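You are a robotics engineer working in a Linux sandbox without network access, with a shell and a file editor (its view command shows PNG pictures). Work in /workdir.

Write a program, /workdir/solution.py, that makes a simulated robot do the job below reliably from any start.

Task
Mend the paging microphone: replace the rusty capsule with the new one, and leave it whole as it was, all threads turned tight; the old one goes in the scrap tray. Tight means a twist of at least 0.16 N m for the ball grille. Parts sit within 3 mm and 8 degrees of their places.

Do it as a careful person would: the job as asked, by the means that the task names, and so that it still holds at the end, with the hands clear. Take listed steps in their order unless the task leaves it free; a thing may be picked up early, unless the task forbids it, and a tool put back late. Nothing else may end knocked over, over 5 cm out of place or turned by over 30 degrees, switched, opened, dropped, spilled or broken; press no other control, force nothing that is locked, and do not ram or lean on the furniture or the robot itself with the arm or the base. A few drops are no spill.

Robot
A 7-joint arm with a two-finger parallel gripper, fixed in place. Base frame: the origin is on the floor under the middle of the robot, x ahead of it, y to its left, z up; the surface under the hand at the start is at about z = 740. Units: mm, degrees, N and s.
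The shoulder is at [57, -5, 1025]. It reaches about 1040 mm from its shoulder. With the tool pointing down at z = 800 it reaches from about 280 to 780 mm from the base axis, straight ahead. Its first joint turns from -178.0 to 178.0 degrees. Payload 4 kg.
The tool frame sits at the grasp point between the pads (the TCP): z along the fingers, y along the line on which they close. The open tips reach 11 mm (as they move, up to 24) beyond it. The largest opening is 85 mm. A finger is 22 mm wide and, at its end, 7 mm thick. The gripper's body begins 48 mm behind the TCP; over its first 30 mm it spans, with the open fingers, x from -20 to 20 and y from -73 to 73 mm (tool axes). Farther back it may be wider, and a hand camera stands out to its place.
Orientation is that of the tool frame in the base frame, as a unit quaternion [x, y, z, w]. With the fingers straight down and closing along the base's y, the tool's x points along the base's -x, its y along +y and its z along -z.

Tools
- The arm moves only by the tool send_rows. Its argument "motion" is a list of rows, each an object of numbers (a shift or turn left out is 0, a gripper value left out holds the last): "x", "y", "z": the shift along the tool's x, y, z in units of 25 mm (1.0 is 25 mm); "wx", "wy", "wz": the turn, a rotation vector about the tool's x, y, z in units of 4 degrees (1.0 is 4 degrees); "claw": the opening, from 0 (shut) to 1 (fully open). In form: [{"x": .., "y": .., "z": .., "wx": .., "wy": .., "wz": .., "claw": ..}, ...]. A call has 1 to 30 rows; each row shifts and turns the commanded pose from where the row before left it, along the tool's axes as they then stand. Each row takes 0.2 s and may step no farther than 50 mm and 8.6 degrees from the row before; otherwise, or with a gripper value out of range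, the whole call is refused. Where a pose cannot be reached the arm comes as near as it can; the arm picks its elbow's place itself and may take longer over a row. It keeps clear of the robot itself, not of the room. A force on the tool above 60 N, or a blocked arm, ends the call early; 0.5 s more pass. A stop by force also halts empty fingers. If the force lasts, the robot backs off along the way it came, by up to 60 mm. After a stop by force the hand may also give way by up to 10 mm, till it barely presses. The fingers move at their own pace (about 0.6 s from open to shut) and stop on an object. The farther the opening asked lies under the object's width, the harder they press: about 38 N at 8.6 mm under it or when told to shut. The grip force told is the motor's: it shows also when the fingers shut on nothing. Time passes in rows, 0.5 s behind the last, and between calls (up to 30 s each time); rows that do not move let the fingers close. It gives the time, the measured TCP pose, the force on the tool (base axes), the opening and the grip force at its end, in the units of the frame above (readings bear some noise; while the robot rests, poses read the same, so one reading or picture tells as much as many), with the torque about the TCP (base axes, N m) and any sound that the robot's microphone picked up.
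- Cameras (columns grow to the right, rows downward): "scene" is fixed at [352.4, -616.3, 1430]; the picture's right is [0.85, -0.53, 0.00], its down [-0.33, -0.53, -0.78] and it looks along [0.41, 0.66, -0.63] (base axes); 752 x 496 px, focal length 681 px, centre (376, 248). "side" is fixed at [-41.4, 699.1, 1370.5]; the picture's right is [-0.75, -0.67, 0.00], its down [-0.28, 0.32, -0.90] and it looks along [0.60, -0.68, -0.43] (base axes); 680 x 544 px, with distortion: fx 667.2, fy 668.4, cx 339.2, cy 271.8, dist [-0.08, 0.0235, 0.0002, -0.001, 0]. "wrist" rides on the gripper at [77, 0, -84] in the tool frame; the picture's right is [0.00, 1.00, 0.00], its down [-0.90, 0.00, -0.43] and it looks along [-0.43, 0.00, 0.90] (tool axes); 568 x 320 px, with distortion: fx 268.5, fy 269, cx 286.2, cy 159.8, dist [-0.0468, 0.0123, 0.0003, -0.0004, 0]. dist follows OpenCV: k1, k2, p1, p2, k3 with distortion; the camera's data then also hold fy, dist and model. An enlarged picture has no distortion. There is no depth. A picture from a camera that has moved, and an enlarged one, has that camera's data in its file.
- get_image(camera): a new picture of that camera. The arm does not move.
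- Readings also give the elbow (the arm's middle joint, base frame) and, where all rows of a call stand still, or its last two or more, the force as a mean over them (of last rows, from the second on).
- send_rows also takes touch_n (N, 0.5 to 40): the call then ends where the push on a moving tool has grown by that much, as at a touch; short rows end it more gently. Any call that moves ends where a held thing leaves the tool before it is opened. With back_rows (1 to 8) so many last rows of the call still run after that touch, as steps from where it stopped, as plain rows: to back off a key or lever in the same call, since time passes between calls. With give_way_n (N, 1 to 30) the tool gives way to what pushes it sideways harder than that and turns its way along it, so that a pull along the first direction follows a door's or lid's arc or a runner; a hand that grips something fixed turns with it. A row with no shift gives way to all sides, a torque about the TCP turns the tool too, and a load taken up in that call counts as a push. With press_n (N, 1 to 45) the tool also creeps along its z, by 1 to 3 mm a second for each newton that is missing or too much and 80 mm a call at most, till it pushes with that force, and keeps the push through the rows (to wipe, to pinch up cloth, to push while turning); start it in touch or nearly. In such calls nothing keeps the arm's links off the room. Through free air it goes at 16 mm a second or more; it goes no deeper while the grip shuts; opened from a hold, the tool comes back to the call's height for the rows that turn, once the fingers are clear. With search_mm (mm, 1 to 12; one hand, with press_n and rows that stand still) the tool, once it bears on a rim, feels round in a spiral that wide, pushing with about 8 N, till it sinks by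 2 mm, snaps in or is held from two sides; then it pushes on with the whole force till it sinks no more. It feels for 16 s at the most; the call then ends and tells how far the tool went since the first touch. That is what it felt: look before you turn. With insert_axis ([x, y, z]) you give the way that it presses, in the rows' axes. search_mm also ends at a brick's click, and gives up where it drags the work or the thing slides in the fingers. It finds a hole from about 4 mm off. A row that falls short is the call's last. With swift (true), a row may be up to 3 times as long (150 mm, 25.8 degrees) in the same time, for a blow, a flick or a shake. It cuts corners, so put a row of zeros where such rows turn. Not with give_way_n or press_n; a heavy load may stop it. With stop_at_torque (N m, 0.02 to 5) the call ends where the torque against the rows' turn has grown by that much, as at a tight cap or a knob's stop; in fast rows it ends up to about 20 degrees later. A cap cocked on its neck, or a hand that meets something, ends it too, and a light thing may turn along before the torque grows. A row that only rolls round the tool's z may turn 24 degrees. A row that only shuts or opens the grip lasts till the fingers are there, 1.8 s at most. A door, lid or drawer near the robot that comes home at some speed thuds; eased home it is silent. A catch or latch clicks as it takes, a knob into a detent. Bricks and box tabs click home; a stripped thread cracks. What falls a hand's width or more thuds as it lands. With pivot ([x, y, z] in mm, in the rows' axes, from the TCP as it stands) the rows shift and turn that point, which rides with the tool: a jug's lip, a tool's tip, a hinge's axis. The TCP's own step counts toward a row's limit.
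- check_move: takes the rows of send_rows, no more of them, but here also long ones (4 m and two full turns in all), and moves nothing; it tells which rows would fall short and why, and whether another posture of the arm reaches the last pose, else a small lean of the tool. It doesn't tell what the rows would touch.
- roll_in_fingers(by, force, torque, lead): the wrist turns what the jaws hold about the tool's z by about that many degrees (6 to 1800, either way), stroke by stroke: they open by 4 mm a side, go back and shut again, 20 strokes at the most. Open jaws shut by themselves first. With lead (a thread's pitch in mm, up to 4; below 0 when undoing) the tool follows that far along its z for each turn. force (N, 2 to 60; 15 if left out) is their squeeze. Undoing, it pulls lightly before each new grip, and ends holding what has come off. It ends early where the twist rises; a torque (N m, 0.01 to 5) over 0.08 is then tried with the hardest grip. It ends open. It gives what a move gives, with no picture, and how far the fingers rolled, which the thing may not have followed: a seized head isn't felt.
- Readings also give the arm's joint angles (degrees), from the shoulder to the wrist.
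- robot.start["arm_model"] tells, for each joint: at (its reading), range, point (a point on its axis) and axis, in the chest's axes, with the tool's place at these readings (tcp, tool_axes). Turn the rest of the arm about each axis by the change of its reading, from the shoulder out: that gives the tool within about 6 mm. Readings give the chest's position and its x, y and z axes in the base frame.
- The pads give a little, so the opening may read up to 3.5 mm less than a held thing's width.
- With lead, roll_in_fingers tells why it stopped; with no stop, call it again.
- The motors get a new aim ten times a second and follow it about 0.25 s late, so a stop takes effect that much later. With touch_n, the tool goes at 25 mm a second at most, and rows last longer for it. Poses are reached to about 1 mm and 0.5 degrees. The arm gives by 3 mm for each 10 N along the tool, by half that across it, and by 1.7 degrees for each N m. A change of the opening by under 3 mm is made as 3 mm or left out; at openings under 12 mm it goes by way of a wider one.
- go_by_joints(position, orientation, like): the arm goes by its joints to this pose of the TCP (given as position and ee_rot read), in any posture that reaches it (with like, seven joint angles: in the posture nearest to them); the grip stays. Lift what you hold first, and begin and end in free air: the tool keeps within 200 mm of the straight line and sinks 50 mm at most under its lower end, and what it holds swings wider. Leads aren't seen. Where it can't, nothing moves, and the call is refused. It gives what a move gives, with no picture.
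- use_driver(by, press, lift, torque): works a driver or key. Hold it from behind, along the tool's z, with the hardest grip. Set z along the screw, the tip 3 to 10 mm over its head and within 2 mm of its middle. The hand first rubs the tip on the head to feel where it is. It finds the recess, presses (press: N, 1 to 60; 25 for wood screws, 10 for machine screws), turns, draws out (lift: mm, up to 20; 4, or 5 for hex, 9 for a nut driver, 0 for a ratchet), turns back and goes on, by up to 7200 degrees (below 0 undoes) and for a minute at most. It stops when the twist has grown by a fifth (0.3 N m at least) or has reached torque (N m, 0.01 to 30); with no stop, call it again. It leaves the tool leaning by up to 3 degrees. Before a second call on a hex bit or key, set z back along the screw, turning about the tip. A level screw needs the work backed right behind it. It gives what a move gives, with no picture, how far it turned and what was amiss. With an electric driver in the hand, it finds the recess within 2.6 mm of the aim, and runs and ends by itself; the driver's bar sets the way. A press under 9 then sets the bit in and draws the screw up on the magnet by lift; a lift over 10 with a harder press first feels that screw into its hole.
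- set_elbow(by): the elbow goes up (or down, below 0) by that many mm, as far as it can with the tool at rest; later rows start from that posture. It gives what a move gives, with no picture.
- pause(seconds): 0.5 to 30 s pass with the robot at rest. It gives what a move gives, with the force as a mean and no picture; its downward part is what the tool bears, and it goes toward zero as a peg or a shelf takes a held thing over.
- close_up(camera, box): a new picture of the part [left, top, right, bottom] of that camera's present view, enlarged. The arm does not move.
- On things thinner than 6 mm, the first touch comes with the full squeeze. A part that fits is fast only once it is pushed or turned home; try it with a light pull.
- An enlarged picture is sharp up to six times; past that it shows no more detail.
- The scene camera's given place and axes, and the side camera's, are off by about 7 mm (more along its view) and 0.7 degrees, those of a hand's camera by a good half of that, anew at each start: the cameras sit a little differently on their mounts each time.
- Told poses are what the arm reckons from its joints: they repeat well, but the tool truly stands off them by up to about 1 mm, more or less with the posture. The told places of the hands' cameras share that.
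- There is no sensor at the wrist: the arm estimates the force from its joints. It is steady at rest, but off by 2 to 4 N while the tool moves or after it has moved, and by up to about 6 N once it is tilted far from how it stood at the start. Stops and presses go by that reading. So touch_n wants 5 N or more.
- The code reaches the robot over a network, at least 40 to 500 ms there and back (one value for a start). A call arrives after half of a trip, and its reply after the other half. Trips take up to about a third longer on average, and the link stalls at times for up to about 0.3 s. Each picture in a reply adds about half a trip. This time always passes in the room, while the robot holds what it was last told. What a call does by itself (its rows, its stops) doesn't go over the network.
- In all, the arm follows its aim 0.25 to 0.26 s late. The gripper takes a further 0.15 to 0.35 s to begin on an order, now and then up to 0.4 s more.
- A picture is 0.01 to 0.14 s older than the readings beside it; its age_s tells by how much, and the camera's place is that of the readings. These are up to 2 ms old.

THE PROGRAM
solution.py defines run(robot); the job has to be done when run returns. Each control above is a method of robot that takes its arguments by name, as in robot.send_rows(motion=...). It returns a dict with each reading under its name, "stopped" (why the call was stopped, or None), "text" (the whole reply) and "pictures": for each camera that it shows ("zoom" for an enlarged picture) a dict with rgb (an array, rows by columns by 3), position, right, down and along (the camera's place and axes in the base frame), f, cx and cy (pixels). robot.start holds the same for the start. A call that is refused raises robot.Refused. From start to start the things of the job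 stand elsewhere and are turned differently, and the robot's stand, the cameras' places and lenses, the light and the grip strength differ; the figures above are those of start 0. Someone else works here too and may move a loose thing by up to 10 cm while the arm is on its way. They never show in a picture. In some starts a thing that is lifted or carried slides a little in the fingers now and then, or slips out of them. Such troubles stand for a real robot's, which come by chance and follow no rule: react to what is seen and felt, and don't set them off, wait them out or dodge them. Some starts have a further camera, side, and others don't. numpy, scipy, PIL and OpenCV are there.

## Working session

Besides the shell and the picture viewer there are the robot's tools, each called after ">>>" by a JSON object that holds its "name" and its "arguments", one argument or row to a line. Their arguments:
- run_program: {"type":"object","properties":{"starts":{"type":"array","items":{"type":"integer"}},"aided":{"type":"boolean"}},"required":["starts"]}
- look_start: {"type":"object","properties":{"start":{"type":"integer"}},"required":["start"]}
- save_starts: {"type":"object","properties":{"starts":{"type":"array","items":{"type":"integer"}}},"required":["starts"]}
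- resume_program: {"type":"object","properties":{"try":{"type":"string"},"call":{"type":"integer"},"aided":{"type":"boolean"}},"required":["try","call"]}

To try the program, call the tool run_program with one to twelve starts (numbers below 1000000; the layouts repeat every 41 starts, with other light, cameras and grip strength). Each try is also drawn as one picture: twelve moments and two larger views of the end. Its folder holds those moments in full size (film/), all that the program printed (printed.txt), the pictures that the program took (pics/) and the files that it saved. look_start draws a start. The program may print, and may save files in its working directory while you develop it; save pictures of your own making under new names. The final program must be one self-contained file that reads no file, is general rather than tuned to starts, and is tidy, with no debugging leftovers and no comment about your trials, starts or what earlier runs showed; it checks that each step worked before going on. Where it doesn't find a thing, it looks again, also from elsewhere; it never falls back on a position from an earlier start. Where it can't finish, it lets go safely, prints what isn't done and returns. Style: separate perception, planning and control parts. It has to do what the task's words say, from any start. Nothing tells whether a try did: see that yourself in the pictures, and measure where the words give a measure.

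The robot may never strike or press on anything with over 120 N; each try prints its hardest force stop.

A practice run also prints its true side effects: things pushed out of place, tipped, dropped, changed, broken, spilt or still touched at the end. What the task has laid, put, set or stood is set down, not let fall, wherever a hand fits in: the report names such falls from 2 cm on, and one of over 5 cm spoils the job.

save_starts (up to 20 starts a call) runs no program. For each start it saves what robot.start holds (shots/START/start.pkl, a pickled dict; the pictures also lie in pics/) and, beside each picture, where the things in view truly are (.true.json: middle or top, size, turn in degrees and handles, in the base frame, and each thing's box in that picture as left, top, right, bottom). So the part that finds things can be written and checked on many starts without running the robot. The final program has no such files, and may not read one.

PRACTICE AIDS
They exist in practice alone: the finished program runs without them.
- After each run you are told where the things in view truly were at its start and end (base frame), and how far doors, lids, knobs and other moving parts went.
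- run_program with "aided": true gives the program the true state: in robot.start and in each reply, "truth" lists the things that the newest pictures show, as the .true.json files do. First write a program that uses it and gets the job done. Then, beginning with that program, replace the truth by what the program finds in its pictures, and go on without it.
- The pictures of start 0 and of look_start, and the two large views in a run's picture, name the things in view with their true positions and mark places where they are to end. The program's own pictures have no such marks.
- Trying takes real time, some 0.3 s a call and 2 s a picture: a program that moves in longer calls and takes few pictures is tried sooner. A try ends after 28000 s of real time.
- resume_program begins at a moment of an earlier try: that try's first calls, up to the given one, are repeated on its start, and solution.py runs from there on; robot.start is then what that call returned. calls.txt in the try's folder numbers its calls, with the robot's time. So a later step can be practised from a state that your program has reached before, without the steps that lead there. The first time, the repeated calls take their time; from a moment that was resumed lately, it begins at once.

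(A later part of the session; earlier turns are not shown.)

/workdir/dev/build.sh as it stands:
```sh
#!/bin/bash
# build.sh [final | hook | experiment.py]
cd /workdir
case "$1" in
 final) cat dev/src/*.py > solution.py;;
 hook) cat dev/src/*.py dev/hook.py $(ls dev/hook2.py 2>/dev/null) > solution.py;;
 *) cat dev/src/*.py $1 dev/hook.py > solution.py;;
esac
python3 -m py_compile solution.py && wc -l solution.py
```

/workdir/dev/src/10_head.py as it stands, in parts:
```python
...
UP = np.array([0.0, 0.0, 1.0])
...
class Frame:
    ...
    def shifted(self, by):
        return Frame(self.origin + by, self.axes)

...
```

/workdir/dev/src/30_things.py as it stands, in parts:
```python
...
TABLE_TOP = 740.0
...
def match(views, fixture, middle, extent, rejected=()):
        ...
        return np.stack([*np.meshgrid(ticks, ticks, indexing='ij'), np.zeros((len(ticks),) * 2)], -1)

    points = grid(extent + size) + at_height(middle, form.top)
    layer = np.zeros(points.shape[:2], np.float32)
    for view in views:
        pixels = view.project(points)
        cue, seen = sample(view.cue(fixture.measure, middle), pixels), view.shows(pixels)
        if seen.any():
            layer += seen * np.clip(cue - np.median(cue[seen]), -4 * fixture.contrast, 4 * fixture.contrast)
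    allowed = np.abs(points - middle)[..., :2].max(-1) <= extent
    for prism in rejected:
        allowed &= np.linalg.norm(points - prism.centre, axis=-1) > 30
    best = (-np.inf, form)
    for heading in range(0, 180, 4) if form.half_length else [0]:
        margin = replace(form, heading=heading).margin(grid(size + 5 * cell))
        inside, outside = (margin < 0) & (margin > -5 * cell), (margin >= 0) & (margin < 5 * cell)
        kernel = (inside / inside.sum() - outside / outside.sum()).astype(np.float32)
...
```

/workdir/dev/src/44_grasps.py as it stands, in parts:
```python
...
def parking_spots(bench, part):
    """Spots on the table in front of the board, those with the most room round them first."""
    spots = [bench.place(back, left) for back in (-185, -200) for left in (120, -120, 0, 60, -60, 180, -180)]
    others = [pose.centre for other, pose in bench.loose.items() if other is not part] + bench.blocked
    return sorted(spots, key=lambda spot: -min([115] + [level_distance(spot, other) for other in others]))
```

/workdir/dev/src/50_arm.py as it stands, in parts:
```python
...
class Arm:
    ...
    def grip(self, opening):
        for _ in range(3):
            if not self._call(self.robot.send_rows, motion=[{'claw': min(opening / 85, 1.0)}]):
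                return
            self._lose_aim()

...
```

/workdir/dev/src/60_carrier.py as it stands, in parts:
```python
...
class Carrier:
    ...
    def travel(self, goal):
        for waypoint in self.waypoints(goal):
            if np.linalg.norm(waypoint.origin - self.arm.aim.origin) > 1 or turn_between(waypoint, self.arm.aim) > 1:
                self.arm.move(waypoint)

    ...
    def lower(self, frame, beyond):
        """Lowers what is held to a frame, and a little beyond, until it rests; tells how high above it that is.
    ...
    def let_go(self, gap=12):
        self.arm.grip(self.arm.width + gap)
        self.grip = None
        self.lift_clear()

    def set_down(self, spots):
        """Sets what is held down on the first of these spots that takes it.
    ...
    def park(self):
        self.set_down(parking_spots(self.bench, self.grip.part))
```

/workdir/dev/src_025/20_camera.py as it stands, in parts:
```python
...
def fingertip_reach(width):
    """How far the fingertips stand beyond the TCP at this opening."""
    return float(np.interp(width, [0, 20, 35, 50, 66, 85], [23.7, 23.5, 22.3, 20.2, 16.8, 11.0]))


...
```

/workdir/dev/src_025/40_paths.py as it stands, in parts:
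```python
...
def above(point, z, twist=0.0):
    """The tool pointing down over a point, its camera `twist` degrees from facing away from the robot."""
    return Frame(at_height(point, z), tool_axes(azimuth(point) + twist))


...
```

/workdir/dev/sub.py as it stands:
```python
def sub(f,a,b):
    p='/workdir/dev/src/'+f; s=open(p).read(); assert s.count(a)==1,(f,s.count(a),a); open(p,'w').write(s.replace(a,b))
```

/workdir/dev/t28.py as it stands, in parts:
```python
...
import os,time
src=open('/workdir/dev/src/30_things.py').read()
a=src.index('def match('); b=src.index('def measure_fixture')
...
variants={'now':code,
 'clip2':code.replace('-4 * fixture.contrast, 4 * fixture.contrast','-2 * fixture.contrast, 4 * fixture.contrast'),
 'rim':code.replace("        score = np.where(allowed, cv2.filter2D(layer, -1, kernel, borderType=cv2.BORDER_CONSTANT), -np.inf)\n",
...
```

```bash
cd /workdir && cat dev/src/70_job.py; cat dev/hook.py; cat dev/hook2.py; cat dev/sab.sh; cat dev/lg.sh
```

```text
# ======================================================================================
# Control: the job
# ======================================================================================

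class Repair:
    """Looks at the microphone, does the step that is due, and so on until the job is done."""
    STROKE, PITCH = 300.0, 1.0
    TIGHT = 0.3         # N m, with a margin over the 0.16 that are asked
    MOST_STEPS, MOST_REPEATS = 40, 4

    def __init__(self, arm, eyes, bench):
        self.arm, self.bench = arm, bench
        self.carrier = Carrier(arm, bench)
        self.scout = Scout(self.carrier, eyes)
        self.top_pose = None
        self.scrapped = False
        self.tight = False

    # ---- the state of the job ----

    @property
    def snapped(self):
        """Whether the capsule in the socket was last heard to snap home."""
        return [sound for sound in self.arm.sounds if sound in ('snap', 'pop')][-1:] == ['snap']

    @property
    def top_is_seated(self):
        seat = self.bench.stack[-1].seated(self.bench.microphone)
        return abs(self.top_pose.centre[2] - seat.centre[2]) < 2.2 and self.top_pose.tilt < 6

    def left_to_do(self):
        stack = self.bench.stack
        done = {'the rusty capsule is not in the scrap tray': self.scrapped,
                'the new capsule is not fitted': NEW_CAPSULE in stack and self.snapped,
                'the foam liner is not on': FOAM in stack,
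                'the ball grille is not on': GRILLE in stack,
                'the ball grille is not tight': self.tight and GRILLE in stack and self.top_is_seated}
        return [what for what, is_done in done.items() if not is_done]

    def review(self):
        """Brings the record of what is on the microphone in line with what is seen."""
        stack = self.bench.stack
        part, pose = self.scout.inspect_neck()
        if part is None:
            stack[:] = [RUSTY_CAPSULE] if RUSTY_CAPSULE in stack else []
        elif part in stack:
            del stack[stack.index(part) + 1:]
        else:
            stack.append(part)
            self.bench.loose.pop(part, None)
        self.top_pose = pose or RUSTY_CAPSULE.seated(self.bench.microphone)

    def next_step(self):
        stack = self.bench.stack
        if RUSTY_CAPSULE in stack:
            return self.take_off
        if not self.scrapped:
            return self.scrap
        if not stack:
            return self.fit_capsule
        if stack == [NEW_CAPSULE]:
            return self.fit_foam if self.snapped else self.press_capsule
        if stack[:2] != [NEW_CAPSULE, FOAM] or not self.snapped:
            return self.take_off
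        if GRILLE not in stack:
            return self.fit_grille if self.top_is_seated else self.take_off
        if not self.tight:
            return self.tighten
        return None if self.top_is_seated else self.take_off

    def work(self):
        """Goes on until the job is done, or the same mishap has come too often."""
        mishaps = Counter()
        for _ in range(self.MOST_STEPS):
            try:
                if self.advance():
                    return
            except Mishap as mishap:
                self.back_off(mishap)
                mishaps[str(mishap)] += 1
                if mishaps[str(mishap)] >= self.MOST_REPEATS:
                    return

    def advance(self):
        """Does the step that is due; tells whether none was left."""
        if not self.scout.calibrated:
            self.scout.calibrate()
        if self.carrier.grip:
            self.carrier.park()
        self.review()
        step = self.next_step()
        if step:
            step()
            return False
        self.scrapped = self.scout.sees_scrap_in_tray()
        return self.scrapped

    def withdraw(self):
        """Sets down what the hand may still hold, and takes the hand away from the bench."""
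        for _ in range(self.MOST_REPEATS):
            try:
                if self.carrier.grip:
                    self.carrier.park()
                self.carrier.travel(above(self.bench.place(-185, 0), 1000))
                return
            except Mishap as mishap:
                self.back_off(mishap)

    def back_off(self, mishap):
        """Frees the hand after a mishap; a part that it still holds stays in it."""
        print(f'Mishap: {mishap}')
        with suppress(Mishap):
            if self.carrier.grip and self.carrier.close_on(self.carrier.grip):
                self.carrier.lift_clear()
                return
            if self.carrier.grip:
                self.note_loss(self.carrier.grip.part)
            self.carrier.let_go()

    def note_loss(self, part):
        """A part that has slipped out is first looked for under the hand; the rusty one may be in its socket again."""
        self.carrier.grip = None
        self.bench.loose[part] = Pose(at_height(self.arm.frame.origin, BOARD_TOP + part.radius))
        if part is RUSTY_CAPSULE and not self.bench.stack:
            self.bench.stack.append(part)

    # ---- taking apart ----

    def take_off(self):
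        part = self.bench.stack[-1]
        self.tight = False
        if part is GRILLE:
            self.unscrew()
        elif not self.pull_off(part):
            return
        if part is RUSTY_CAPSULE:
            self.put_in_tray()
        else:
            self.carrier.park()

    def grip_top_part(self, twist, opening):
        """Closes the hand on the uppermost part from above; tells whether it is there."""
        grip = top_grip(self.bench.stack[-1])
        frame = above(self.bench.microphone, self.top_pose.centre[2] + grip.part.grip_height, twist)
        self.arm.grip(opening)
        self.carrier.travel(frame.shifted(self.carrier.STAND_OFF * UP))
        self.carrier.approach(frame)
        return self.carrier.close_on(grip)

    def lift_top_part(self, over_seat):
        part = self.bench.stack.pop()
        self.bench.loose.pop(part, None)
        self.carrier.grip = top_grip(part)
        self.arm.move(self.arm.aim.at_height(part.seat + over_seat), step=8)

    def unscrew(self):
        """Turns the grille off stroke by stroke. Each stroke begins with a light pull, to feel whether it is free."""
        start = -self.STROKE / 2
        if not self.grip_top_part(start, 85):
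            raise Mishap('the fingers did not close on the ball grille')
        height, rise = self.top_pose.centre[2] + GRILLE.grip_height, self.PITCH * self.STROKE / 360
        for _ in range(10):
            self.arm.relax()
            if not self.arm.feel(self.arm.aim.shifted(7 * UP), 6, step=2):
                self.lift_grille(height)
                return
            self.arm.roll(-self.STROKE, sink=-rise)
            height += rise
            self.regrip(height, start)
        raise Mishap('the ball grille does not come off')

    def lift_grille(self, height):
        """Lifts the free grille off. Should the foam liner come along in it, it is put back and lifted anew."""
        for twist in (-60, 60, 0, None):
            self.lift_top_part(81)
            if FOAM not in self.bench.stack or twist is None or self.scout.sees_foam_under_grille():
                return
            self.scout.find_microphone(twist)
            self.lower_grille(above(self.bench.microphone, height, twist))
            self.regrip(height, twist)
            self.arm.relax()

    def regrip(self, height, twist):
        """Lets the grille go, turns the hand back to this twist and takes it again."""
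        self.arm.grip(2 * GRILLE.radius + 14)
        self.arm.roll(attitude(self.arm.aim)[0] - twist)
        self.arm.check_aim()
        self.arm.move(above(self.bench.microphone, height, twist))
        if not self.carrier.close_on(top_grip(GRILLE)):
            raise Mishap('the fingers did not close on the ball grille')

    def pull_off(self, part):
        """Pulls the foam or a capsule straight off; tells whether it was there."""
        if not self.grip_top_part(0, 2 * part.radius + 20):
            if part is not RUSTY_CAPSULE:
                raise Mishap(f'the fingers did not close on the {part.name}')
            self.bench.stack.pop()
            self.carrier.let_go()
            return False
        self.lift_top_part(60)
        return True

    def put_in_tray(self):
        self.scout.find_tray()
        tray = self.bench.tray
        self.carrier.set_down([tray.centre + along * bearing(tray.heading) for along in (0, 15, -15)])
        self.scrapped = self.scout.sees_scrap_in_tray()

    def scrap(self):
        """Takes the rusty capsule from where it has fallen, even if that is the tray, and sets it down in there."""
        self.scrapped = self.scout.sees_scrap_in_tray()
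        self.pick_up(RUSTY_CAPSULE)
        self.put_in_tray()

    # ---- putting together ----

    def pick_up(self, part):
        carrier = self.carrier
        pose = self.scout.find(part)
        grasps = plan_grasps(self.bench, part, pose)
        grasp = next((grasp for grasp in grasps if carrier.can_reach(grasp.frame)), None)
        if grasp is None:
            raise Mishap(f'the {part.name} cannot be taken where it lies')
        self.arm.grip(grasp.opening)
        carrier.travel(grasp.frame.shifted(carrier.STAND_OFF * grasp.way_out))
        seen = self.scout.look_again(part, pose)
        carrier.approach(grasp.frame.shifted(seen.centre - pose.centre))
        if not carrier.close_on(grasp.grip):
            raise Mishap(f'the fingers did not close on the {part.name}')
        carrier.take_hold(grasp.grip, seen)
        self.arm.rise(carrier.STAND_OFF, step=10)

    def seating_frame(self, twist):
        """The tool frame in which the part in the hand would be seated; with no twist given, the easiest one."""
        grip = self.carrier.grip
        if twist is None or not grip.fit_to_mount:
            return plan_mounting(self.bench, grip)
        axes = above(self.bench.microphone, 0, twist).axes
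        return Frame(grip.part.seated(self.bench.microphone).centre - axes @ grip.pose.centre, axes)

    def bring_over_neck(self, twist=None):
        """Holds the part in the hand right over its seat, and gives the frame in which it would be seated.

        A part that cannot be mounted as it is held is set down to be taken anew; the result is then None.
        """
        part, frame = self.carrier.grip.part, self.seating_frame(twist)
        if frame and self.carrier.can_reach(frame):
            self.scout.find_microphone(attitude(frame)[0])
            frame = self.seating_frame(twist)
        if not (frame and self.carrier.can_reach(frame)):
            self.carrier.park()
            return None
        self.carrier.travel(frame.shifted((self.bench.summit + 14 - part.seat + part.half_length) * UP))
        return frame

    def leave_on_neck(self):
        self.bench.stack.append(self.carrier.grip.part)
        self.carrier.let_go()

    def fit_capsule(self):
        self.pick_up(NEW_CAPSULE)
        frame = self.bring_over_neck()
        if frame is None:
            return
        if self.carrier.lower(frame, beyond=2) > 3:
            self.arm.press_down(10, rows=3, search_mm=4)
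            if self.arm.frame.origin[2] > frame.origin[2] + 3:
                raise Mishap('the new capsule did not go into its socket')
        self.leave_on_neck()

    def press_capsule(self):
        """Presses the capsule home with the tips of the shut fingers; if it does not snap in, it is taken out again."""
        top = self.top_pose.centre[2] + NEW_CAPSULE.half_length
        frame = above(self.bench.microphone, top + fingertip_reach(0))
        self.arm.grip(0)
        self.carrier.travel(frame.shifted(16 * UP))
        self.carrier.lower(frame, beyond=3)
        for force in (32, 42):
            self.arm.press_down(force, rows=4)
            if self.snapped:
                break
        self.carrier.lift_clear()
        self.arm.grip(50)
        if not self.snapped:
            self.take_off()

    def fit_foam(self):
        self.pick_up(FOAM)
        frame = self.bring_over_neck()
        if frame is None:
            return
        if self.carrier.lower(frame, beyond=1.5) > 4:
            raise Mishap('the foam liner did not slide over the capsule')
        self.leave_on_neck()

    def fit_grille(self):
        self.pick_up(GRILLE)
        frame = self.bring_over_neck(twist=self.STROKE / 2)
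        if frame is None:
            return
        self.lower_grille(frame)
        if not self.snapped:
            raise Mishap('the new capsule has come loose')
        self.arm.roll(self.STROKE, press_n=5, stop_at_torque=0.35)
        self.screw_down(turned=self.STROKE)

    def lower_grille(self, frame):
        """Lowers the grille in the hand over the foam liner until it stands on the thread."""
        if self.carrier.lower(frame, beyond=0) > 12:
            self.arm.press_down(6, rows=3, search_mm=4)
            if self.arm.frame.origin[2] > frame.origin[2] + 12:
                raise Mishap('the ball grille did not slide over the foam liner')
        self.bench.stack.append(GRILLE)
        self.carrier.grip = None

    def tighten(self):
        if not self.grip_top_part(self.STROKE / 2, 85):
            raise Mishap('the fingers did not close on the ball grille')
        self.screw_down(turned=np.inf)

    def screw_down(self, turned):
        """Turns the grille on, slowly where its seat may be near, until it is tight."""
        for _ in range(12):
            self.regrip(GRILLE.seat + GRILLE.grip_height + 1, self.STROKE / 2)
            step = 4 if turned > 1.5 * self.STROKE else 15
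            turned += self.STROKE
            if self.arm.roll(self.STROKE, step, sink=2.5, stop_at_torque=0.3) and self.nip_up():
                self.tight = True
                self.carrier.let_go()
                return
        raise Mishap('the ball grille does not get tight')

    def nip_up(self):
        """Turns on by small steps as long as the grille resists; tells whether it came to bear the tight twist."""
        for _ in range(6):
            twist = self.try_twist()
            if twist > self.TIGHT:
                return True
            if twist < self.TIGHT / 3 or attitude(self.arm.aim)[0] < -self.STROKE / 2:
                break
            self.carrier.close_on(top_grip(GRILLE))
        return False

    def try_twist(self):
        """Turns a little further and lets the grille go; the fall of the torque is the twist that it bore."""
        self.arm.roll(4, step=2)
        held = self.arm.torque
        self.arm.grip(2 * GRILLE.radius + 14)
        return held - self.arm.torque


def run(robot):
    arm = Arm(robot)
    eyes = Eyes(robot, arm)
    try:
        repair = Repair(arm, eyes, survey(arm, eyes))
    except Mishap as mishap:
        print(f'Nothing is done: {mishap}.')
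        return
    repair.work()
    repair.withdraw()
    left = repair.left_to_do()
    print(f"Not done: {'; '.join(left)}." if left else 'The microphone is mended.')


# ---- dev hook ----
import pickle as _pickle
_log=open('log.txt','w')
np.set_printoptions(precision=1,suppress=True,linewidth=200)
def log(*a):
    _log.write(' '.join(map(str,a))+'\n'); _log.flush()
class _Cut(Exception): pass
class _Proxy:
    def __init__(s,robot):
        s._r=robot; s.start=robot.start; s.Refused=robot.Refused; s.last=robot.start; s.truth={}; s.n=0; s.tag=''; s.np=0; s.cap=900
    def __getattr__(s,name):
        fn=getattr(s._r,name)
        def call(**k):
            if s.last.get('t',0)>s.cap: raise _Cut()
            r=fn(**k); s.n+=1
            if 'position' in r: s.last=r
            if r.get('truth') and r.get('pictures'): s.truth={t['name']:t for t in r['truth'] if 'centre' in t}
            if name in('get_image','close_up'):
                pc=r['pictures']['zoom' if name=='close_up' else k['camera']]; f=f'p{s.n:03d}{s.tag}'; s.lastpic=f
                _pickle.dump(dict(pic=pc,last={a:b for a,b in s.last.items() if a not in('pictures','truth')},truth=r.get('truth')),open(f+'.pkl','wb'))
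                log(f'  [{s.n}] pic',k['camera'],k.get('box',''))
            elif name=='check_move': log(f'  [{s.n}] check_move',r['text'].replace('\n',' | ')[:400])
            else:
                kk={a:(np.round(b,2).tolist() if not isinstance(b,bool) else b) for a,b in k.items() if a not in('motion','position','orientation','like')}
                m=k.get('motion',[]); d=f"n{len(m)}"+(f" claw{m[0]['claw']*85:.1f}" if m and 'claw' in m[0] else '')+(f" roll{sum(x['wz'] for x in m)*4:.0f}" if m and 'wz' in m[0] and 'x' not in m[0] else '')
                extra=[l for l in r['text'].split('\n') if not l.startswith(('t:','position','ee_rot','force:','ft_torque','gripper_w','finger_f','joint ang','elbow','chest','joints allow','mean force','stopped'))]
                F=Frame(np.array(r['position']),Rotation.from_quat(r['ee_rot']).as_matrix()); tw,le=attitude(F)
                log(f'  [{s.n}]',name if name!='send_rows' else d,kk or '','t',r.get('t'),'p',r.get('position'),f'tw{tw:.0f} le{np.linalg.norm(le):.0f}','F',r.get('mean force',r.get('force')),'Tz',r['ft_torque'][2],'w',r.get('gripper_width'),r.get('finger_force'),'q',np.round(r.get('joint angles')).astype(int).tolist(),str(r.get('stopped') or '').replace('stopped in row','ST').replace('the force on the tool changed by as much as was asked','touch')[:44],*extra[:3])
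            return r
        return call
_run=run
def run(robot):
    global ROBOT
    ROBOT=_Proxy(robot)
    if 'scene' not in (robot.start.get('pictures') or {}):
        ROBOT.start=dict(robot.start,pictures={c:robot.get_image(camera=c)['pictures'][c] for c in ('wrist','scene')})
    try: _run(ROBOT)
    except _Cut: print('CUT OFF')
def _T(n):
    t=ROBOT.truth.get(n); return None if t is None else np.array(t['centre'])
def _err(part,pose):
    if pose is None: return 'None'
    t=ROBOT.truth.get(part.name)
    return f"{pose.centre} tilt{pose.tilt:.0f} h{heading_of(pose.axis):.0f}"+(f" err{pose.centre-t['centre']} ttilt{t['tilt']}" if t else '')
def _wrap(cls,name,after=None,before=None):
    fn=getattr(cls,name)
    def w(self,*a,**k):
        old=ROBOT.tag; ROBOT.tag=name
        if before: before(self,*a,**k)
        try: r=fn(self,*a,**k)
        except Mishap as e:
            if not hasattr(e,'seen'): e.seen=1; log('!! MISHAP in',name,e)
            raise
        finally: ROBOT.tag=old
        if after: after(self,r,*a,**k)
        return r
    setattr(cls,name,w)
def _cal(s,r):
    b=s.bench; log('# cal mount',np.array2string(s.eyes.first_view.mount,precision=2),'mic',b.microphone,'board',b.board.centre,'tray',b.tray and b.tray.centre,'holder',b.holder and b.holder.centre,'cap',b.loose.get(NEW_CAPSULE) and b.loose[NEW_CAPSULE].centre)
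_wrap(Scout,'calibrate',_cal)
_wrap(Scout,'examine',lambda s,r,part,point: log('# examine',part.name,point,'->',_err(part,r)))
_wrap(Scout,'look_again',lambda s,r,part,pose: log('# again',part.name,_err(part,r),'d',r.centre-pose.centre))
_wrap(Scout,'inspect_neck',lambda s,r: log('# neck',r[0] and r[0].name,r[0] and _err(*r)))
_wrap(Scout,'find_microphone',lambda s,r,*a: log('# mic',s.bench.microphone,_T('paging microphone'),ROBOT.truth.get('paging microphone',{}).get('yaw')))
_wrap(Scout,'find_tray',lambda s,r: log('# tray',s.bench.tray.centre,_T('scrap tray')))
for _n in 'take_off scrap fit_capsule press_capsule fit_foam fit_grille tighten'.split():
    _wrap(Repair,_n,before=lambda s,_n=_n: log('## STEP',_n,[p.name for p in s.bench.stack],s.arm.sounds,'t',s.arm.reading['t']))
_wrap(Repair,'try_twist',lambda s,r: log('# twist',round(r,2)))
_wrap(Repair,'back_off')
_wrap(Carrier,'lower',lambda s,r,*a,**k: log('# lower',round(r,1)))
def _inhand(s,*a,**k):
    g=s.grip
    if not g: return
    c=s.arm.frame.to_base(g.pose); _EYES[0].close(c.centre,g.part.radius+14); t=ROBOT.truth.get(g.part.name)
    log('# inhand',g.part.name,g.pose.centre,np.array2string(g.pose.axis,precision=2),'slide',t and s.arm.frame.to_tool(Pose(np.array(t['centre']))).centre-g.pose.centre,'tilt',round(c.tilt),t and t['tilt'])
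_wrap(Carrier,'lower',before=_inhand)
_EYES=[]; _wrap(Eyes,'__init__',lambda s,r,*a: _EYES.append(s))
_pg=plan_grasps
def plan_grasps(*a):
    G=_pg(*a)
    for g in G[:1]:
        ax=g.grip.pose.axis; log('# plan',len(G),f"sl{np.degrees(np.arccos(-ax[2])):.0f}{'E' if abs(ax[1])>.5 else ''} le{lean_of(g.frame):.0f} tw{attitude(g.frame)[0]:.0f} ro{roll_of(g.frame):.2f} op{g.opening:.0f} c{g.cost:.1f} strain{strain(g.frame):.2f}")
    return G
_wrap(Scout,'sees_foam_under_grille',lambda s,r: log('# foamcheck',r,_T('foam liner')))
_wrap(Scout,'sees_scrap_in_tray',lambda s,r: log('# traycheck',r,_T('rusty capsule')))
#!/bin/bash
cd /workdir; dev/build.sh hook; sed "s/@DROPS@/$1/" dev/hook3.py >> solution.py; sed -i "s/s.cap=900/s.cap=${2:-1100}/" solution.py; python3 -m py_compile solution.py
#!/bin/bash
# lg.sh run-prefix : the unusual lines of each run
python3 - "$@" <<'PY'
import sys,glob,re
for d in sorted(glob.glob('/workdir/runs/'+sys.argv[1]+'*')):
    L=open(d+'/log.txt').read().split('\n'); out=[]
    for l in L:
        l=re.sub(r' q \[[^]]*\]','',l); l=re.sub(r'\s+',' ',l).strip()
        def nums(k): 
            m=re.search(k+r' ?\[([^]]*)\]',l); return m and [float(x) for x in m.group(1).replace(',',' ').split()]
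        if l.startswith('## STEP'): out.append('>'+l.split()[2].replace('take_off','off').replace('fit_','').replace('_capsule','')); continue
        if 'sabotage' in l: continue
        if 'left the tool' in l and 'touch_n' in l: out.append('LT'); continue
        if l.startswith('!!') or re.search('crack',l): out.append('\n   '+l[:200]); continue
        if l.startswith('# plan') and 'sl0 le0' not in l: out.append('('+' '.join(l.split()[3:8])+')')
        if l.startswith('# twist'): out.append('T'+l.split()[2])
        if l.startswith('# lower') and abs(float(l.split()[2]))>3: out.append('low'+l.split()[2])
        if l.startswith(('# foamcheck','# traycheck')) and 'False' in l: out.append(l)
        if l.startswith('# inhand'):
            s=nums('slide'); t=l.split()[-2:]
            if s and (max(map(abs,s))>2.6 or abs(float(t[0])-float(t[1]))>3.5): out.append('\n   '+l)
        if l.startswith(('# examine','# neck','# again')):
            e=nums('err')
            if e and max(map(abs,e))>2.6 or (l.startswith('# examine') and l.endswith('None')): out.append('\n   '+l)
    m=[l for l in L if l.startswith('# mic')]
    print('==',d.split('/')[-1],' '.join(out),'| mic',m and m[-1].split(']')[-2][2:]+m[-1].split(']')[-1])
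PY
```

```bash
cd /workdir/dev && cp -r src src_027 && python3 - <<'E'
from sub import sub
sub('30_things.py','-4 * fixture.contrast, 4 * fixture.contrast','-2 * fixture.contrast, 4 * fixture.contrast')
E
cat sub.py; grep -n "fixture.contrast" src/*.py; cd .. && dev/build.sh hook; ls runs | tail -30
```

```text
def sub(f,a,b):
    p='/workdir/dev/src/'+f; s=open(p).read(); assert s.count(a)==1,(f,s.count(a),a); open(p,'w').write(s.replace(a,b))
src/30_things.py:119:            layer += seen * np.clip(cue - np.median(cue[seen]), -2 * fixture.contrast, 4 * fixture.contrast)
src/30_things.py:141:    shape = Solid(surface, fixture.measure, fixture.contrast, play=1.5)
1952 solution.py
025_start104
025_start105
025_start106
025_start107
025_start109
025_start110
025_start111
025_start112
026_start113
026_start114
026_start115
026_start116
026_start117
026_start118
026_start119
026_start120
026_start121
026_start123
026_start124
026_start145
027_start103
027_start105
027_start106
027_start107
027_start110
027_start111
027_start112
027_start126
027_start127
027_start128
```

```bash
cd /workdir/dev && python3 - <<'E'
from sub import sub
sub('60_carrier.py','''        self.set_down(parking_spots(self.bench, self.grip.part))
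''','''        self.set_down(parking_spots(self.bench, self.grip.part))

    def unload(self):
        """The last resort: lowers what is held to the table, however it sits in the fingers, and lets it go."""
        frame = above(parking_spots(self.bench, self.grip.part)[0], TABLE_TOP + fingertip_reach(self.arm.width) + 2)
        self.travel(frame.shifted(self.STAND_OFF * UP))
        self.lower(frame, beyond=0)
        self.let_go()
''')
sub('70_job.py','''        for _ in range(self.MOST_REPEATS):
            try:
                if self.carrier.grip:
                    self.carrier.park()
''','''        for put_down in (self.carrier.park, self.carrier.unload) * 2:
            try:
                if self.carrier.grip:
                    put_down()
''')
E
cd .. && dev/build.sh hook
```

```text
1959 solution.py
```

>>> {"name": "run_program", "arguments": {
  "starts": [129,130,131,132,133,134,135,136,137,138,139,140],
  "aided": true
}}

```text
start 129: the program ran to its end; ended at 440 s after 267 calls; force stops 0; side effects: none; picture: runs/028_start129/film.png
truly, at the start (base frame, mm): new capsule middle [590.0, -320.0, 769.0], turned -90.0 degrees; ball grille middle [585.0, -170.0, 863.0], turned -90.0 degrees; scrap tray top [590.0, 0.0, 753.0], turned -90.0 degrees; scrap tray middle [590.0, 0.0, 760.0], turned -90.0 degrees; paging microphone middle [585.0, -170.0, 797.0], turned -90.0 degrees; microphone board middle [630.0, -170.0, 744.0], turned -90.0 degrees; capsule holder middle [590.0, -320.0, 754.0], turned -90.0 degrees
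truly, at the end (base frame, mm): new capsule middle [584.0, -170.0, 855.0], turned -80.0 degrees; ball grille middle [584.0, -170.0, 863.0], turned -43.0 degrees; rusty capsule middle [589.0, 1.0, 768.0], turned -72.0 degrees; scrap tray top [590.0, 0.0, 753.0], turned -90.0 degrees; paging microphone middle [584.0, -170.0, 797.0], turned -90.0 degrees; microphone board middle [630.0, -170.0, 744.0], turned -90.0 degrees; capsule holder middle [590.0, -320.0, 754.0], turned -90.0 degrees; scrap tray middle [590.0, 0.0, 760.0], turned -90.0 degrees
The microphone is mended.

start 130: the program ran to its end; ended at 671 s after 311 calls; force stops 0; side effects: none; picture: runs/028_start130/film.png
truly, at the start (base frame, mm): new capsule middle [613.0, -342.0, 759.0], turned 94.0 degrees; ball grille middle [585.0, -120.0, 863.0], turned -90.0 degrees; scrap tray top [590.0, 50.0, 753.0], turned -90.0 degrees; scrap tray middle [590.0, 50.0, 760.0], turned -90.0 degrees; paging microphone middle [585.0, -120.0, 797.0], turned -90.0 degrees; microphone board middle [630.0, -120.0, 744.0], turned -90.0 degrees
truly, at the end (base frame, mm): new capsule middle [585.0, -120.0, 855.0], turned 99.0 degrees; ball grille middle [585.0, -120.0, 863.0], turned 28.0 degrees; rusty capsule middle [589.0, 50.0, 768.0], turned -68.0 degrees; scrap tray top [590.0, 50.0, 753.0], turned -90.0 degrees; paging microphone middle [585.0, -120.0, 797.0], turned -90.0 degrees; microphone board middle [630.0, -120.0, 744.0], turned -90.0 degrees; capsule holder middle [590.0, -270.0, 754.0], turned -90.0 degrees; scrap tray middle [590.0, 50.0, 760.0], turned -90.0 degrees
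Mishap: stopped in row 1: the held thing left the tool; the commanded pose is now the measured one
The microphone is mended.

start 131: the program ran to its end; ended at 456 s after 270 calls; force stops 0; side effects: none; picture: runs/028_start131/film.png
truly, at the start (base frame, mm): new capsule middle [690.0, -320.0, 769.0], turned -90.0 degrees; ball grille middle [685.0, -170.0, 863.0], turned -90.0 degrees; scrap tray top [690.0, 0.0, 753.0], turned -90.0 degrees; paging microphone middle [685.0, -170.0, 797.0], turned -90.0 degrees; capsule holder middle [690.0, -320.0, 754.0], turned -90.0 degrees; microphone board middle [730.0, -170.0, 744.0], turned -90.0 degrees; scrap tray middle [690.0, 0.0, 760.0], turned -90.0 degrees
truly, at the end (base frame, mm): new capsule middle [685.0, -171.0, 855.0], turned -79.0 degrees; ball grille middle [685.0, -171.0, 863.0], turned -46.0 degrees; rusty capsule middle [689.0, 0.0, 768.0], turned -75.0 degrees; scrap tray top [690.0, 0.0, 753.0], turned -90.0 degrees; paging microphone middle [685.0, -171.0, 797.0], turned -90.0 degrees; microphone board middle [730.0, -170.0, 744.0], turned -90.0 degrees; capsule holder middle [690.0, -320.0, 754.0], turned -90.0 degrees; scrap tray middle [690.0, 0.0, 760.0], turned -90.0 degrees
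The microphone is mended.

start 132: the program ran to its end; ended at 536 s after 334 calls; force stops 0; side effects: none; picture: runs/028_start132/film.png
truly, at the start (base frame, mm): new capsule middle [540.0, -320.0, 769.0], turned -90.0 degrees; ball grille middle [535.0, -170.0, 863.0], turned -90.0 degrees; scrap tray top [540.0, 0.0, 753.0], turned -90.0 degrees; paging microphone middle [535.0, -170.0, 797.0], turned -90.0 degrees; microphone board middle [580.0, -170.0, 744.0], turned -90.0 degrees; capsule holder middle [540.0, -320.0, 754.0], turned -90.0 degrees; scrap tray middle [540.0, 0.0, 760.0], turned -90.0 degrees; microphone leaflet middle [842.0, -194.0, 873.0], turned -86.0 degrees
truly, at the end (base frame, mm): new capsule middle [535.0, -169.0, 855.0], turned -66.0 degrees; ball grille middle [535.0, -169.0, 863.0], turned -39.0 degrees; rusty capsule middle [539.0, 1.0, 768.0], turned -70.0 degrees; scrap tray top [540.0, 0.0, 753.0], turned -90.0 degrees; paging microphone middle [535.0, -169.0, 797.0], turned -90.0 degrees; microphone board middle [580.0, -170.0, 744.0], turned -90.0 degrees; capsule holder middle [540.0, -319.0, 754.0], turned -90.0 degrees; scrap tray middle [540.0, 0.0, 760.0], turned -90.0 degrees
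Mishap: stopped in row 5: the held thing left the tool; the commanded pose is now the measured one
Mishap: the new capsule did not go into its socket
The microphone is mended.

start 133: the program ran to its end; ended at 449 s after 264 calls; force stops 0; side effects: none; picture: runs/028_start133/film.png
truly, at the start (base frame, mm): new capsule middle [632.0, -497.0, 759.0], turned 34.0 degrees; ball grille middle [635.0, -270.0, 863.0], turned -90.0 degrees; scrap tray top [640.0, -100.0, 753.0], turned -90.0 degrees; paging microphone middle [635.0, -270.0, 797.0], turned -90.0 degrees; capsule holder middle [640.0, -420.0, 754.0], turned -90.0 degrees; microphone board middle [680.0, -270.0, 744.0], turned -90.0 degrees; scrap tray middle [640.0, -100.0, 760.0], turned -90.0 degrees
truly, at the end (base frame, mm): new capsule middle [634.0, -271.0, 855.0], turned -121.0 degrees; ball grille middle [634.0, -271.0, 863.0], turned -59.0 degrees; rusty capsule middle [638.0, -100.0, 768.0], turned -69.0 degrees; scrap tray top [640.0, -100.0, 753.0], turned -90.0 degrees; paging microphone middle [634.0, -271.0, 797.0], turned -90.0 degrees; microphone board middle [680.0, -270.0, 744.0], turned -90.0 degrees; capsule holder middle [640.0, -420.0, 754.0], turned -90.0 degrees; scrap tray middle [640.0, -100.0, 760.0], turned -90.0 degrees
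The microphone is mended.

start 134: the program ran to its end; ended at 630 s after 287 calls; force stops 0; side effects: none; picture: runs/028_start134/film.png
truly, at the start (base frame, mm): new capsule middle [703.0, -318.0, 759.0], turned 54.0 degrees; ball grille middle [685.0, -220.0, 863.0], turned -90.0 degrees; scrap tray top [690.0, -50.0, 753.0], turned -90.0 degrees; paging microphone middle [685.0, -220.0, 797.0], turned -90.0 degrees; microphone board middle [730.0, -220.0, 744.0], turned -90.0 degrees; capsule holder middle [690.0, -370.0, 754.0], turned -90.0 degrees; scrap tray middle [690.0, -50.0, 760.0], turned -90.0 degrees
truly, at the end (base frame, mm): new capsule middle [684.0, -219.0, 855.0], turned 80.0 degrees; ball grille middle [684.0, -219.0, 863.0], turned -112.0 degrees; rusty capsule middle [689.0, -49.0, 768.0], turned -70.0 degrees; scrap tray top [690.0, -50.0, 753.0], turned -90.0 degrees; paging microphone middle [684.0, -219.0, 797.0], turned -90.0 degrees; microphone board middle [730.0, -220.0, 744.0], turned -90.0 degrees; capsule holder middle [690.0, -370.0, 754.0], turned -90.0 degrees; scrap tray middle [690.0, -50.0, 760.0], turned -90.0 degrees
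Mishap: stopped in row 8: the held thing left the tool; the commanded pose is now the measured one
The microphone is mended.

start 135: the program ran to its end; ended at 530 s after 278 calls; force stops 0; side effects: none; picture: runs/028_start135/film.png
truly, at the start (base frame, mm): new capsule middle [650.0, -306.0, 759.0], turned 52.0 degrees; ball grille middle [635.0, -120.0, 863.0], turned -90.0 degrees; scrap tray top [640.0, 50.0, 753.0], turned -90.0 degrees; paging microphone middle [635.0, -120.0, 797.0], turned -90.0 degrees; microphone board middle [680.0, -120.0, 744.0], turned -90.0 degrees; capsule holder middle [640.0, -270.0, 754.0], turned -90.0 degrees; scrap tray middle [640.0, 50.0, 760.0], turned -90.0 degrees
truly, at the end (base frame, mm): new capsule middle [636.0, -121.0, 855.0], turned 100.0 degrees; ball grille middle [636.0, -121.0, 863.0], turned 31.0 degrees; rusty capsule middle [639.0, 50.0, 768.0], turned -79.0 degrees; scrap tray top [641.0, 50.0, 753.0], turned -90.0 degrees; paging microphone middle [636.0, -121.0, 797.0], turned -90.0 degrees; microphone board middle [681.0, -120.0, 744.0], turned -90.0 degrees; capsule holder middle [641.0, -270.0, 754.0], turned -90.0 degrees; scrap tray middle [641.0, 50.0, 760.0], turned -90.0 degrees
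The microphone is mended.

start 136: the program ran to its end; ended at 611 s after 327 calls; force stops 0; side effects: none; picture: runs/028_start136/film.png
truly, at the start (base frame, mm): new capsule middle [689.0, -416.0, 759.0], turned -134.0 degrees; ball grille middle [685.0, -220.0, 863.0], turned -90.0 degrees; scrap tray top [690.0, -50.0, 753.0], turned -90.0 degrees; paging microphone middle [685.0, -220.0, 797.0], turned -90.0 degrees
truly, at the end (base frame, mm): new capsule middle [687.0, -221.0, 855.0], turned -48.0 degrees; ball grille middle [687.0, -221.0, 863.0], turned -42.0 degrees; rusty capsule middle [690.0, -50.0, 768.0], turned -70.0 degrees; scrap tray top [691.0, -50.0, 753.0], turned -90.0 degrees; paging microphone middle [687.0, -221.0, 797.0], turned -90.0 degrees; microphone board middle [731.0, -220.0, 744.0], turned -90.0 degrees; capsule holder middle [691.0, -370.0, 754.0], turned -90.0 degrees; scrap tray middle [691.0, -50.0, 760.0], turned -90.0 degrees
Mishap: the new capsule has been moved
The microphone is mended.

start 137: the program ran to its end; ended at 619 s after 320 calls; force stops 0; side effects: none; picture: runs/028_start137/film.png
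truly, at the start (base frame, mm): new capsule middle [600.0, -281.0, 759.0], turned 68.0 degrees; ball grille middle [585.0, -170.0, 863.0], turned -90.0 degrees; scrap tray top [590.0, 0.0, 753.0], turned -90.0 degrees; paging microphone middle [585.0, -170.0, 797.0], turned -90.0 degrees; scrap tray middle [590.0, 0.0, 760.0], turned -90.0 degrees; microphone board middle [630.0, -170.0, 744.0], turned -90.0 degrees; capsule holder middle [590.0, -320.0, 754.0], turned -90.0 degrees
truly, at the end (base frame, mm): new capsule middle [585.0, -169.0, 855.0], turned 57.0 degrees; ball grille middle [585.0, -169.0, 863.0], turned -34.0 degrees; rusty capsule middle [589.0, 0.0, 768.0], turned -72.0 degrees; scrap tray top [590.0, 0.0, 753.0], turned -90.0 degrees; paging microphone middle [585.0, -169.0, 797.0], turned -90.0 degrees; microphone board middle [630.0, -170.0, 744.0], turned -90.0 degrees; capsule holder middle [590.0, -320.0, 754.0], turned -90.0 degrees; scrap tray middle [590.0, 0.0, 760.0], turned -90.0 degrees
Mishap: the foam liner has been moved
The microphone is mended.

start 138: the program ran to its end; ended at 447 s after 262 calls; force stops 0; side effects: none; picture: runs/028_start138/film.png
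truly, at the start (base frame, mm): new capsule middle [652.0, -306.0, 759.0], turned 161.0 degrees; ball grille middle [635.0, -70.0, 863.0], turned -90.0 degrees; scrap tray top [640.0, 100.0, 753.0], turned -90.0 degrees; paging microphone middle [635.0, -70.0, 797.0], turned -90.0 degrees; capsule holder middle [640.0, -220.0, 754.0], turned -90.0 degrees; microphone board middle [680.0, -70.0, 744.0], turned -90.0 degrees; scrap tray middle [640.0, 100.0, 760.0], turned -90.0 degrees
truly, at the end (base frame, mm): new capsule middle [636.0, -69.0, 855.0], turned -113.0 degrees; ball grille middle [636.0, -69.0, 863.0], turned -20.0 degrees; rusty capsule middle [640.0, 100.0, 768.0], turned -73.0 degrees; scrap tray top [640.0, 100.0, 753.0], turned -90.0 degrees; paging microphone middle [636.0, -69.0, 797.0], turned -91.0 degrees; microphone board middle [680.0, -70.0, 744.0], turned -90.0 degrees; capsule holder middle [640.0, -220.0, 754.0], turned -90.0 degrees; scrap tray middle [640.0, 100.0, 760.0], turned -90.0 degrees
The microphone is mended.

start 139: the program ran to its end; ended at 562 s after 299 calls; force stops 0; side effects: none; picture: runs/028_start139/film.png
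truly, at the start (base frame, mm): new capsule middle [701.0, -327.0, 759.0], turned 145.0 degrees; ball grille middle [685.0, -120.0, 863.0], turned -90.0 degrees; scrap tray top [690.0, 50.0, 753.0], turned -90.0 degrees; scrap tray middle [690.0, 50.0, 760.0], turned -90.0 degrees
truly, at the end (base frame, mm): new capsule middle [686.0, -119.0, 855.0], turned -135.0 degrees; ball grille middle [686.0, -119.0, 863.0], turned -131.0 degrees; rusty capsule middle [690.0, 51.0, 768.0], turned -79.0 degrees; scrap tray top [690.0, 51.0, 753.0], turned -90.0 degrees; paging microphone middle [686.0, -119.0, 797.0], turned -90.0 degrees; microphone board middle [730.0, -119.0, 744.0], turned -90.0 degrees; capsule holder middle [690.0, -269.0, 754.0], turned -90.0 degrees; scrap tray middle [690.0, 51.0, 760.0], turned -90.0 degrees
The microphone is mended.

start 140: the program ran to its end; ended at 531 s after 306 calls; force stops 0; side effects: none; picture: runs/028_start140/film.png
truly, at the start (base frame, mm): new capsule middle [535.0, -380.0, 759.0], turned 119.0 degrees; ball grille middle [535.0, -170.0, 863.0], turned -90.0 degrees; scrap tray top [540.0, 0.0, 753.0], turned -90.0 degrees
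truly, at the end (base frame, mm): new capsule middle [535.0, -170.0, 855.0], turned 57.0 degrees; ball grille middle [535.0, -170.0, 863.0], turned -45.0 degrees; rusty capsule middle [539.0, 0.0, 768.0], turned -70.0 degrees; scrap tray top [540.0, 0.0, 753.0], turned -90.0 degrees; paging microphone middle [535.0, -170.0, 797.0], turned -90.0 degrees; microphone board middle [580.0, -170.0, 744.0], turned -90.0 degrees; capsule holder middle [540.0, -320.0, 754.0], turned -90.0 degrees; scrap tray middle [540.0, 0.0, 760.0], turned -90.0 degrees
Mishap: the new capsule has been moved
The microphone is mended.
```

```bash
cd /workdir && dev/lg.sh 028 | cut -c1-330; grep -h "^# cal" runs/028*/log.txt | cut -c1-200
```

```text
== 028_start129 >off >off >off >capsule >press >foam >grille low3.2 T0.01 T0.26 T0.87 | mic  584. -170.  797. -90.0
== 028_start130 >off >off >off 
   # inhand rusty capsule [ 0. 0. 20.] [-0. -0. -1.] slide [0.6 0.3 3.5] tilt 0 0 low3.5 >capsule (sl75 le15 tw123 ro0.00 op34) >press >foam 
   !! MISHAP in find_microphone stopped in row 1: the held thing left the tool; the commanded pose is now the measured one low-3.2 >foam LT >grille 
   # inhand ball grille [-0.6 0. 4.5] [-0. -0. -1.] slide [-1. 0.1 -1.3] tilt 0 6 low7.2 T0.23 T0.64 | mic  585. -120.  797. -90.0
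== 028_start131 >off >off >off >capsule >press >foam LT >grille low6.3 T0.3 T0.28 T0.28 T0.63 | mic  685. -171.  797. -90.0
== 028_start132 >off 
   # inhand ball grille [0. 0. 4.] [-0. -0. -1.] slide [-0.4 0.3 1. ] tilt 0 6 >off 
   !! MISHAP in take_off stopped in row 5: the held thing left the tool; the commanded pose is now the measured one >off low-3.5 >off >capsule 
   # inhand new capsule [-0.8 0. 20.2] [-0. -0. -1.] slide [0.2 0.3 5.7] tilt 0 0 low5.8 
   !! MISHAP in fit_capsule the new capsule did not go into its socket 
   # inhand new capsule [-0.8 0. 20.2] [-0. -0. -1.] slide [0.9 0. 5.3] tilt 0 1 low5.1 >capsule >press >foam >grille low3.4 T0.3 T0.27 T0.57 | mic  535. -169.  797. -90.0
== 028_start133 >off >off >off >capsule (sl40 le50 tw47 ro0.00 op34) >press >foam >grille T0.04 T0.01 T0.73 | mic  634. -271.  797. -90.0
== 028_start134 >off 
   !! MISHAP in take_off stopped in row 8: the held thing left the tool; the commanded pose is now the measured one >off 
   # inhand ball grille [0. 0. 4.] [-0. -0. -1.] slide [-1. 0.1 0. ] tilt 0 5 >off >off >capsule (sl40 le51 tw74 ro0.00 op34) >press >foam >grille low6.8 T0.85 | mic  684. -219.  797. -90.0
== 028_start135 >off 
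   # inhand ball grille [0. 0. 4.] [-0. -0. -1.] slide [-0.2 -0.4 1.2] tilt 0 5 >off >off 
   # inhand rusty capsule [ 0. 0. 20.] [-0. -0. -1.] slide [-2.2 -0.7 6.9] tilt 0 1 low6.0 >capsule (sl40 le50 tw57 ro0.17 op34) >press >foam >grille low6.9 T0.03 T0.41 | mic  636. -121.  797. -90.0
== 028_start136 >off >off >off >capsule (sl90 le10 tw-94 ro0.17 op34) >capsule (sl60 le29 tw-71 ro0.00 op34) 
   !! MISHAP in look_again the new capsule has been moved >capsule 
   # examine new capsule [ 551.3 -220.6 750. ] -> None (sl75 le16 tw-159 ro0.00 op34) low4.0 >press >foam LT >grille T0.19 T0.25 T0.23 T0.28 T0.3 | mic  687. -221.  797. -90.0
== 028_start137 >off >off >off >capsule (sl40 le50 tw92 ro0.00 op34) >press >foam 
   !! MISHAP in look_again the foam liner has been moved >foam 
   # examine foam liner [ 448.2 -289.3 754.5] -> None LT >grille low3.3 T0.02 T0.13 T0.02 T0.03 T0.02 T0.18 T0.21 T0.17 T0.31 | mic  585. -169.  797. -90.0
== 028_start138 >off >off >off >capsule (sl40 le50 tw-83 ro0.00 op34) >press >foam LT >grille low3.3 T0.78 | mic 636. -69. 797. -91.0
== 028_start139 >off >off >off >capsule (sl110 le20 tw8 ro0.00 op34) >capsule (sl60 le30 tw-72 ro0.00 op34) >press >foam LT >grille low7.0 T0.27 T0.26 T0.66 | mic  686. -119.  797. -90.0
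== 028_start140 >off >off >off >capsule (sl90 le0 tw-3 ro0.00 op34) 
   !! MISHAP in look_again the new capsule has been moved >capsule 
   # examine new capsule [ 535.7 -378.9 759. ] -> None (sl60 le30 tw-65 ro0.00 op34) >press >foam LT >grille T0.02 T0.22 T0.22 T0.29 T0.25 T0.57 | mic  535. -170.  797. -90.0
# cal mount [ 1.82  0.12 -4.68 -0.03 -0.31 -0.17] mic [ 585.1 -169.4  749. ] board [ 632.8 -167.6  749. ] tray [590.5   2.1 771. ] holder [ 589.7 -319.4  760. ] cap [ 589.9 -316.8  759. ]
# cal mount [ 1.84 -0.74 -5.94  0.09  0.3   0.14] mic [ 584.6 -120.3  749. ] board [ 632.5 -119.   749. ] tray [590.4  50.8 771. ] holder [ 589.  -270.4  760. ] cap [ 611.6 -350.9  759. ]
# cal mount [ 2.52 -0.55 -2.04 -0.34  0.21  0.07] mic [ 684.8 -171.6  749. ] board [ 732.7 -172.1  749. ] tray [690.1  -0.5 771. ] holder [ 689.8 -321.8  760. ] cap [ 690.6 -319.3  759. ]
# cal mount [ 1.65 -2.75  2.98 -0.19 -0.   -0.  ] mic [ 534.4 -169.5  749. ] board [ 582.2 -168.2  749. ] tray [539.7   2.2 771. ] holder [ 539.5 -319.5  760. ] cap [ 539.4 -317.   759. ]
# cal mount [-2.18  0.7  -3.02 -0.21  0.47  0.25] mic [ 634.2 -270.4  749. ] board [ 682.  -268.1  749. ] tray [639.7 -98.9 771. ] holder [ 639.  -420.4  760. ] cap [ 627.8 -497.1  759. ]
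# cal mount [-1.89  2.33  1.02 -0.33 -0.18 -0.05] mic [ 684.6 -218.9  749. ] board [ 732.4 -217.2  749. ] tray [691.  -47.3 771. ] holder [ 689. -369.  760.] cap [ 699.3 -320.8  759. ]
# cal mount [0.65 0.29 3.37 0.45 0.31 0.15] mic [ 636.2 -120.4  749. ] board [ 684.1 -119.   749. ] tray [640.8  50.8 771. ] holder [ 641.5 -270.5  760. ] cap [ 647.3 -310.1  759. ]
# cal mount [ 0.37 -1.75 -0.49  0.12 -0.03  0.  ] mic [ 685.7 -220.8  749. ] board [ 733.6 -219.   749. ] tray [691.2 -49.1 771. ] holder [ 690.7 -370.8  760. ] cap [ 688.3 -418.8  759. ]
# cal mount [-1.16 -1.31 -0.85 -0.07  0.16  0.12] mic [ 584.5 -169.4  749. ] board [ 632.2 -168.3  749. ] tray [587.9   2.3 771. ] holder [ 591.1 -319.7  760. ] cap [ 599.1 -285.3  759. ]
# cal mount [ 3.84 -3.27  1.73  0.14 -0.01 -0.06] mic [635.6 -69.8 749. ] board [683.4 -67.3 749. ] tray [638.1 101.2 771. ] holder [ 642.6 -219.7  760. ] cap [ 654.3 -308.7  759. ]
# cal mount [ 0.3  -0.96 -8.93 -0.24 -0.35 -0.16] mic [ 685.1 -118.5  749. ] board [ 732.8 -116.   749. ] tray [688.8  53.  771. ] holder [ 691.5 -268.5  760. ] cap [ 707.1 -326.4  759. ]
# cal mount [ 2.55 -0.29 -6.46 -0.07  0.36  0.15] mic [ 535.5 -170.4  749. ] board [ 583.2 -170.3  749. ] tray [539.4   1.  771. ] holder [ 541.6 -320.8  760. ] cap [ 541.4 -384.1  759. ]
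```

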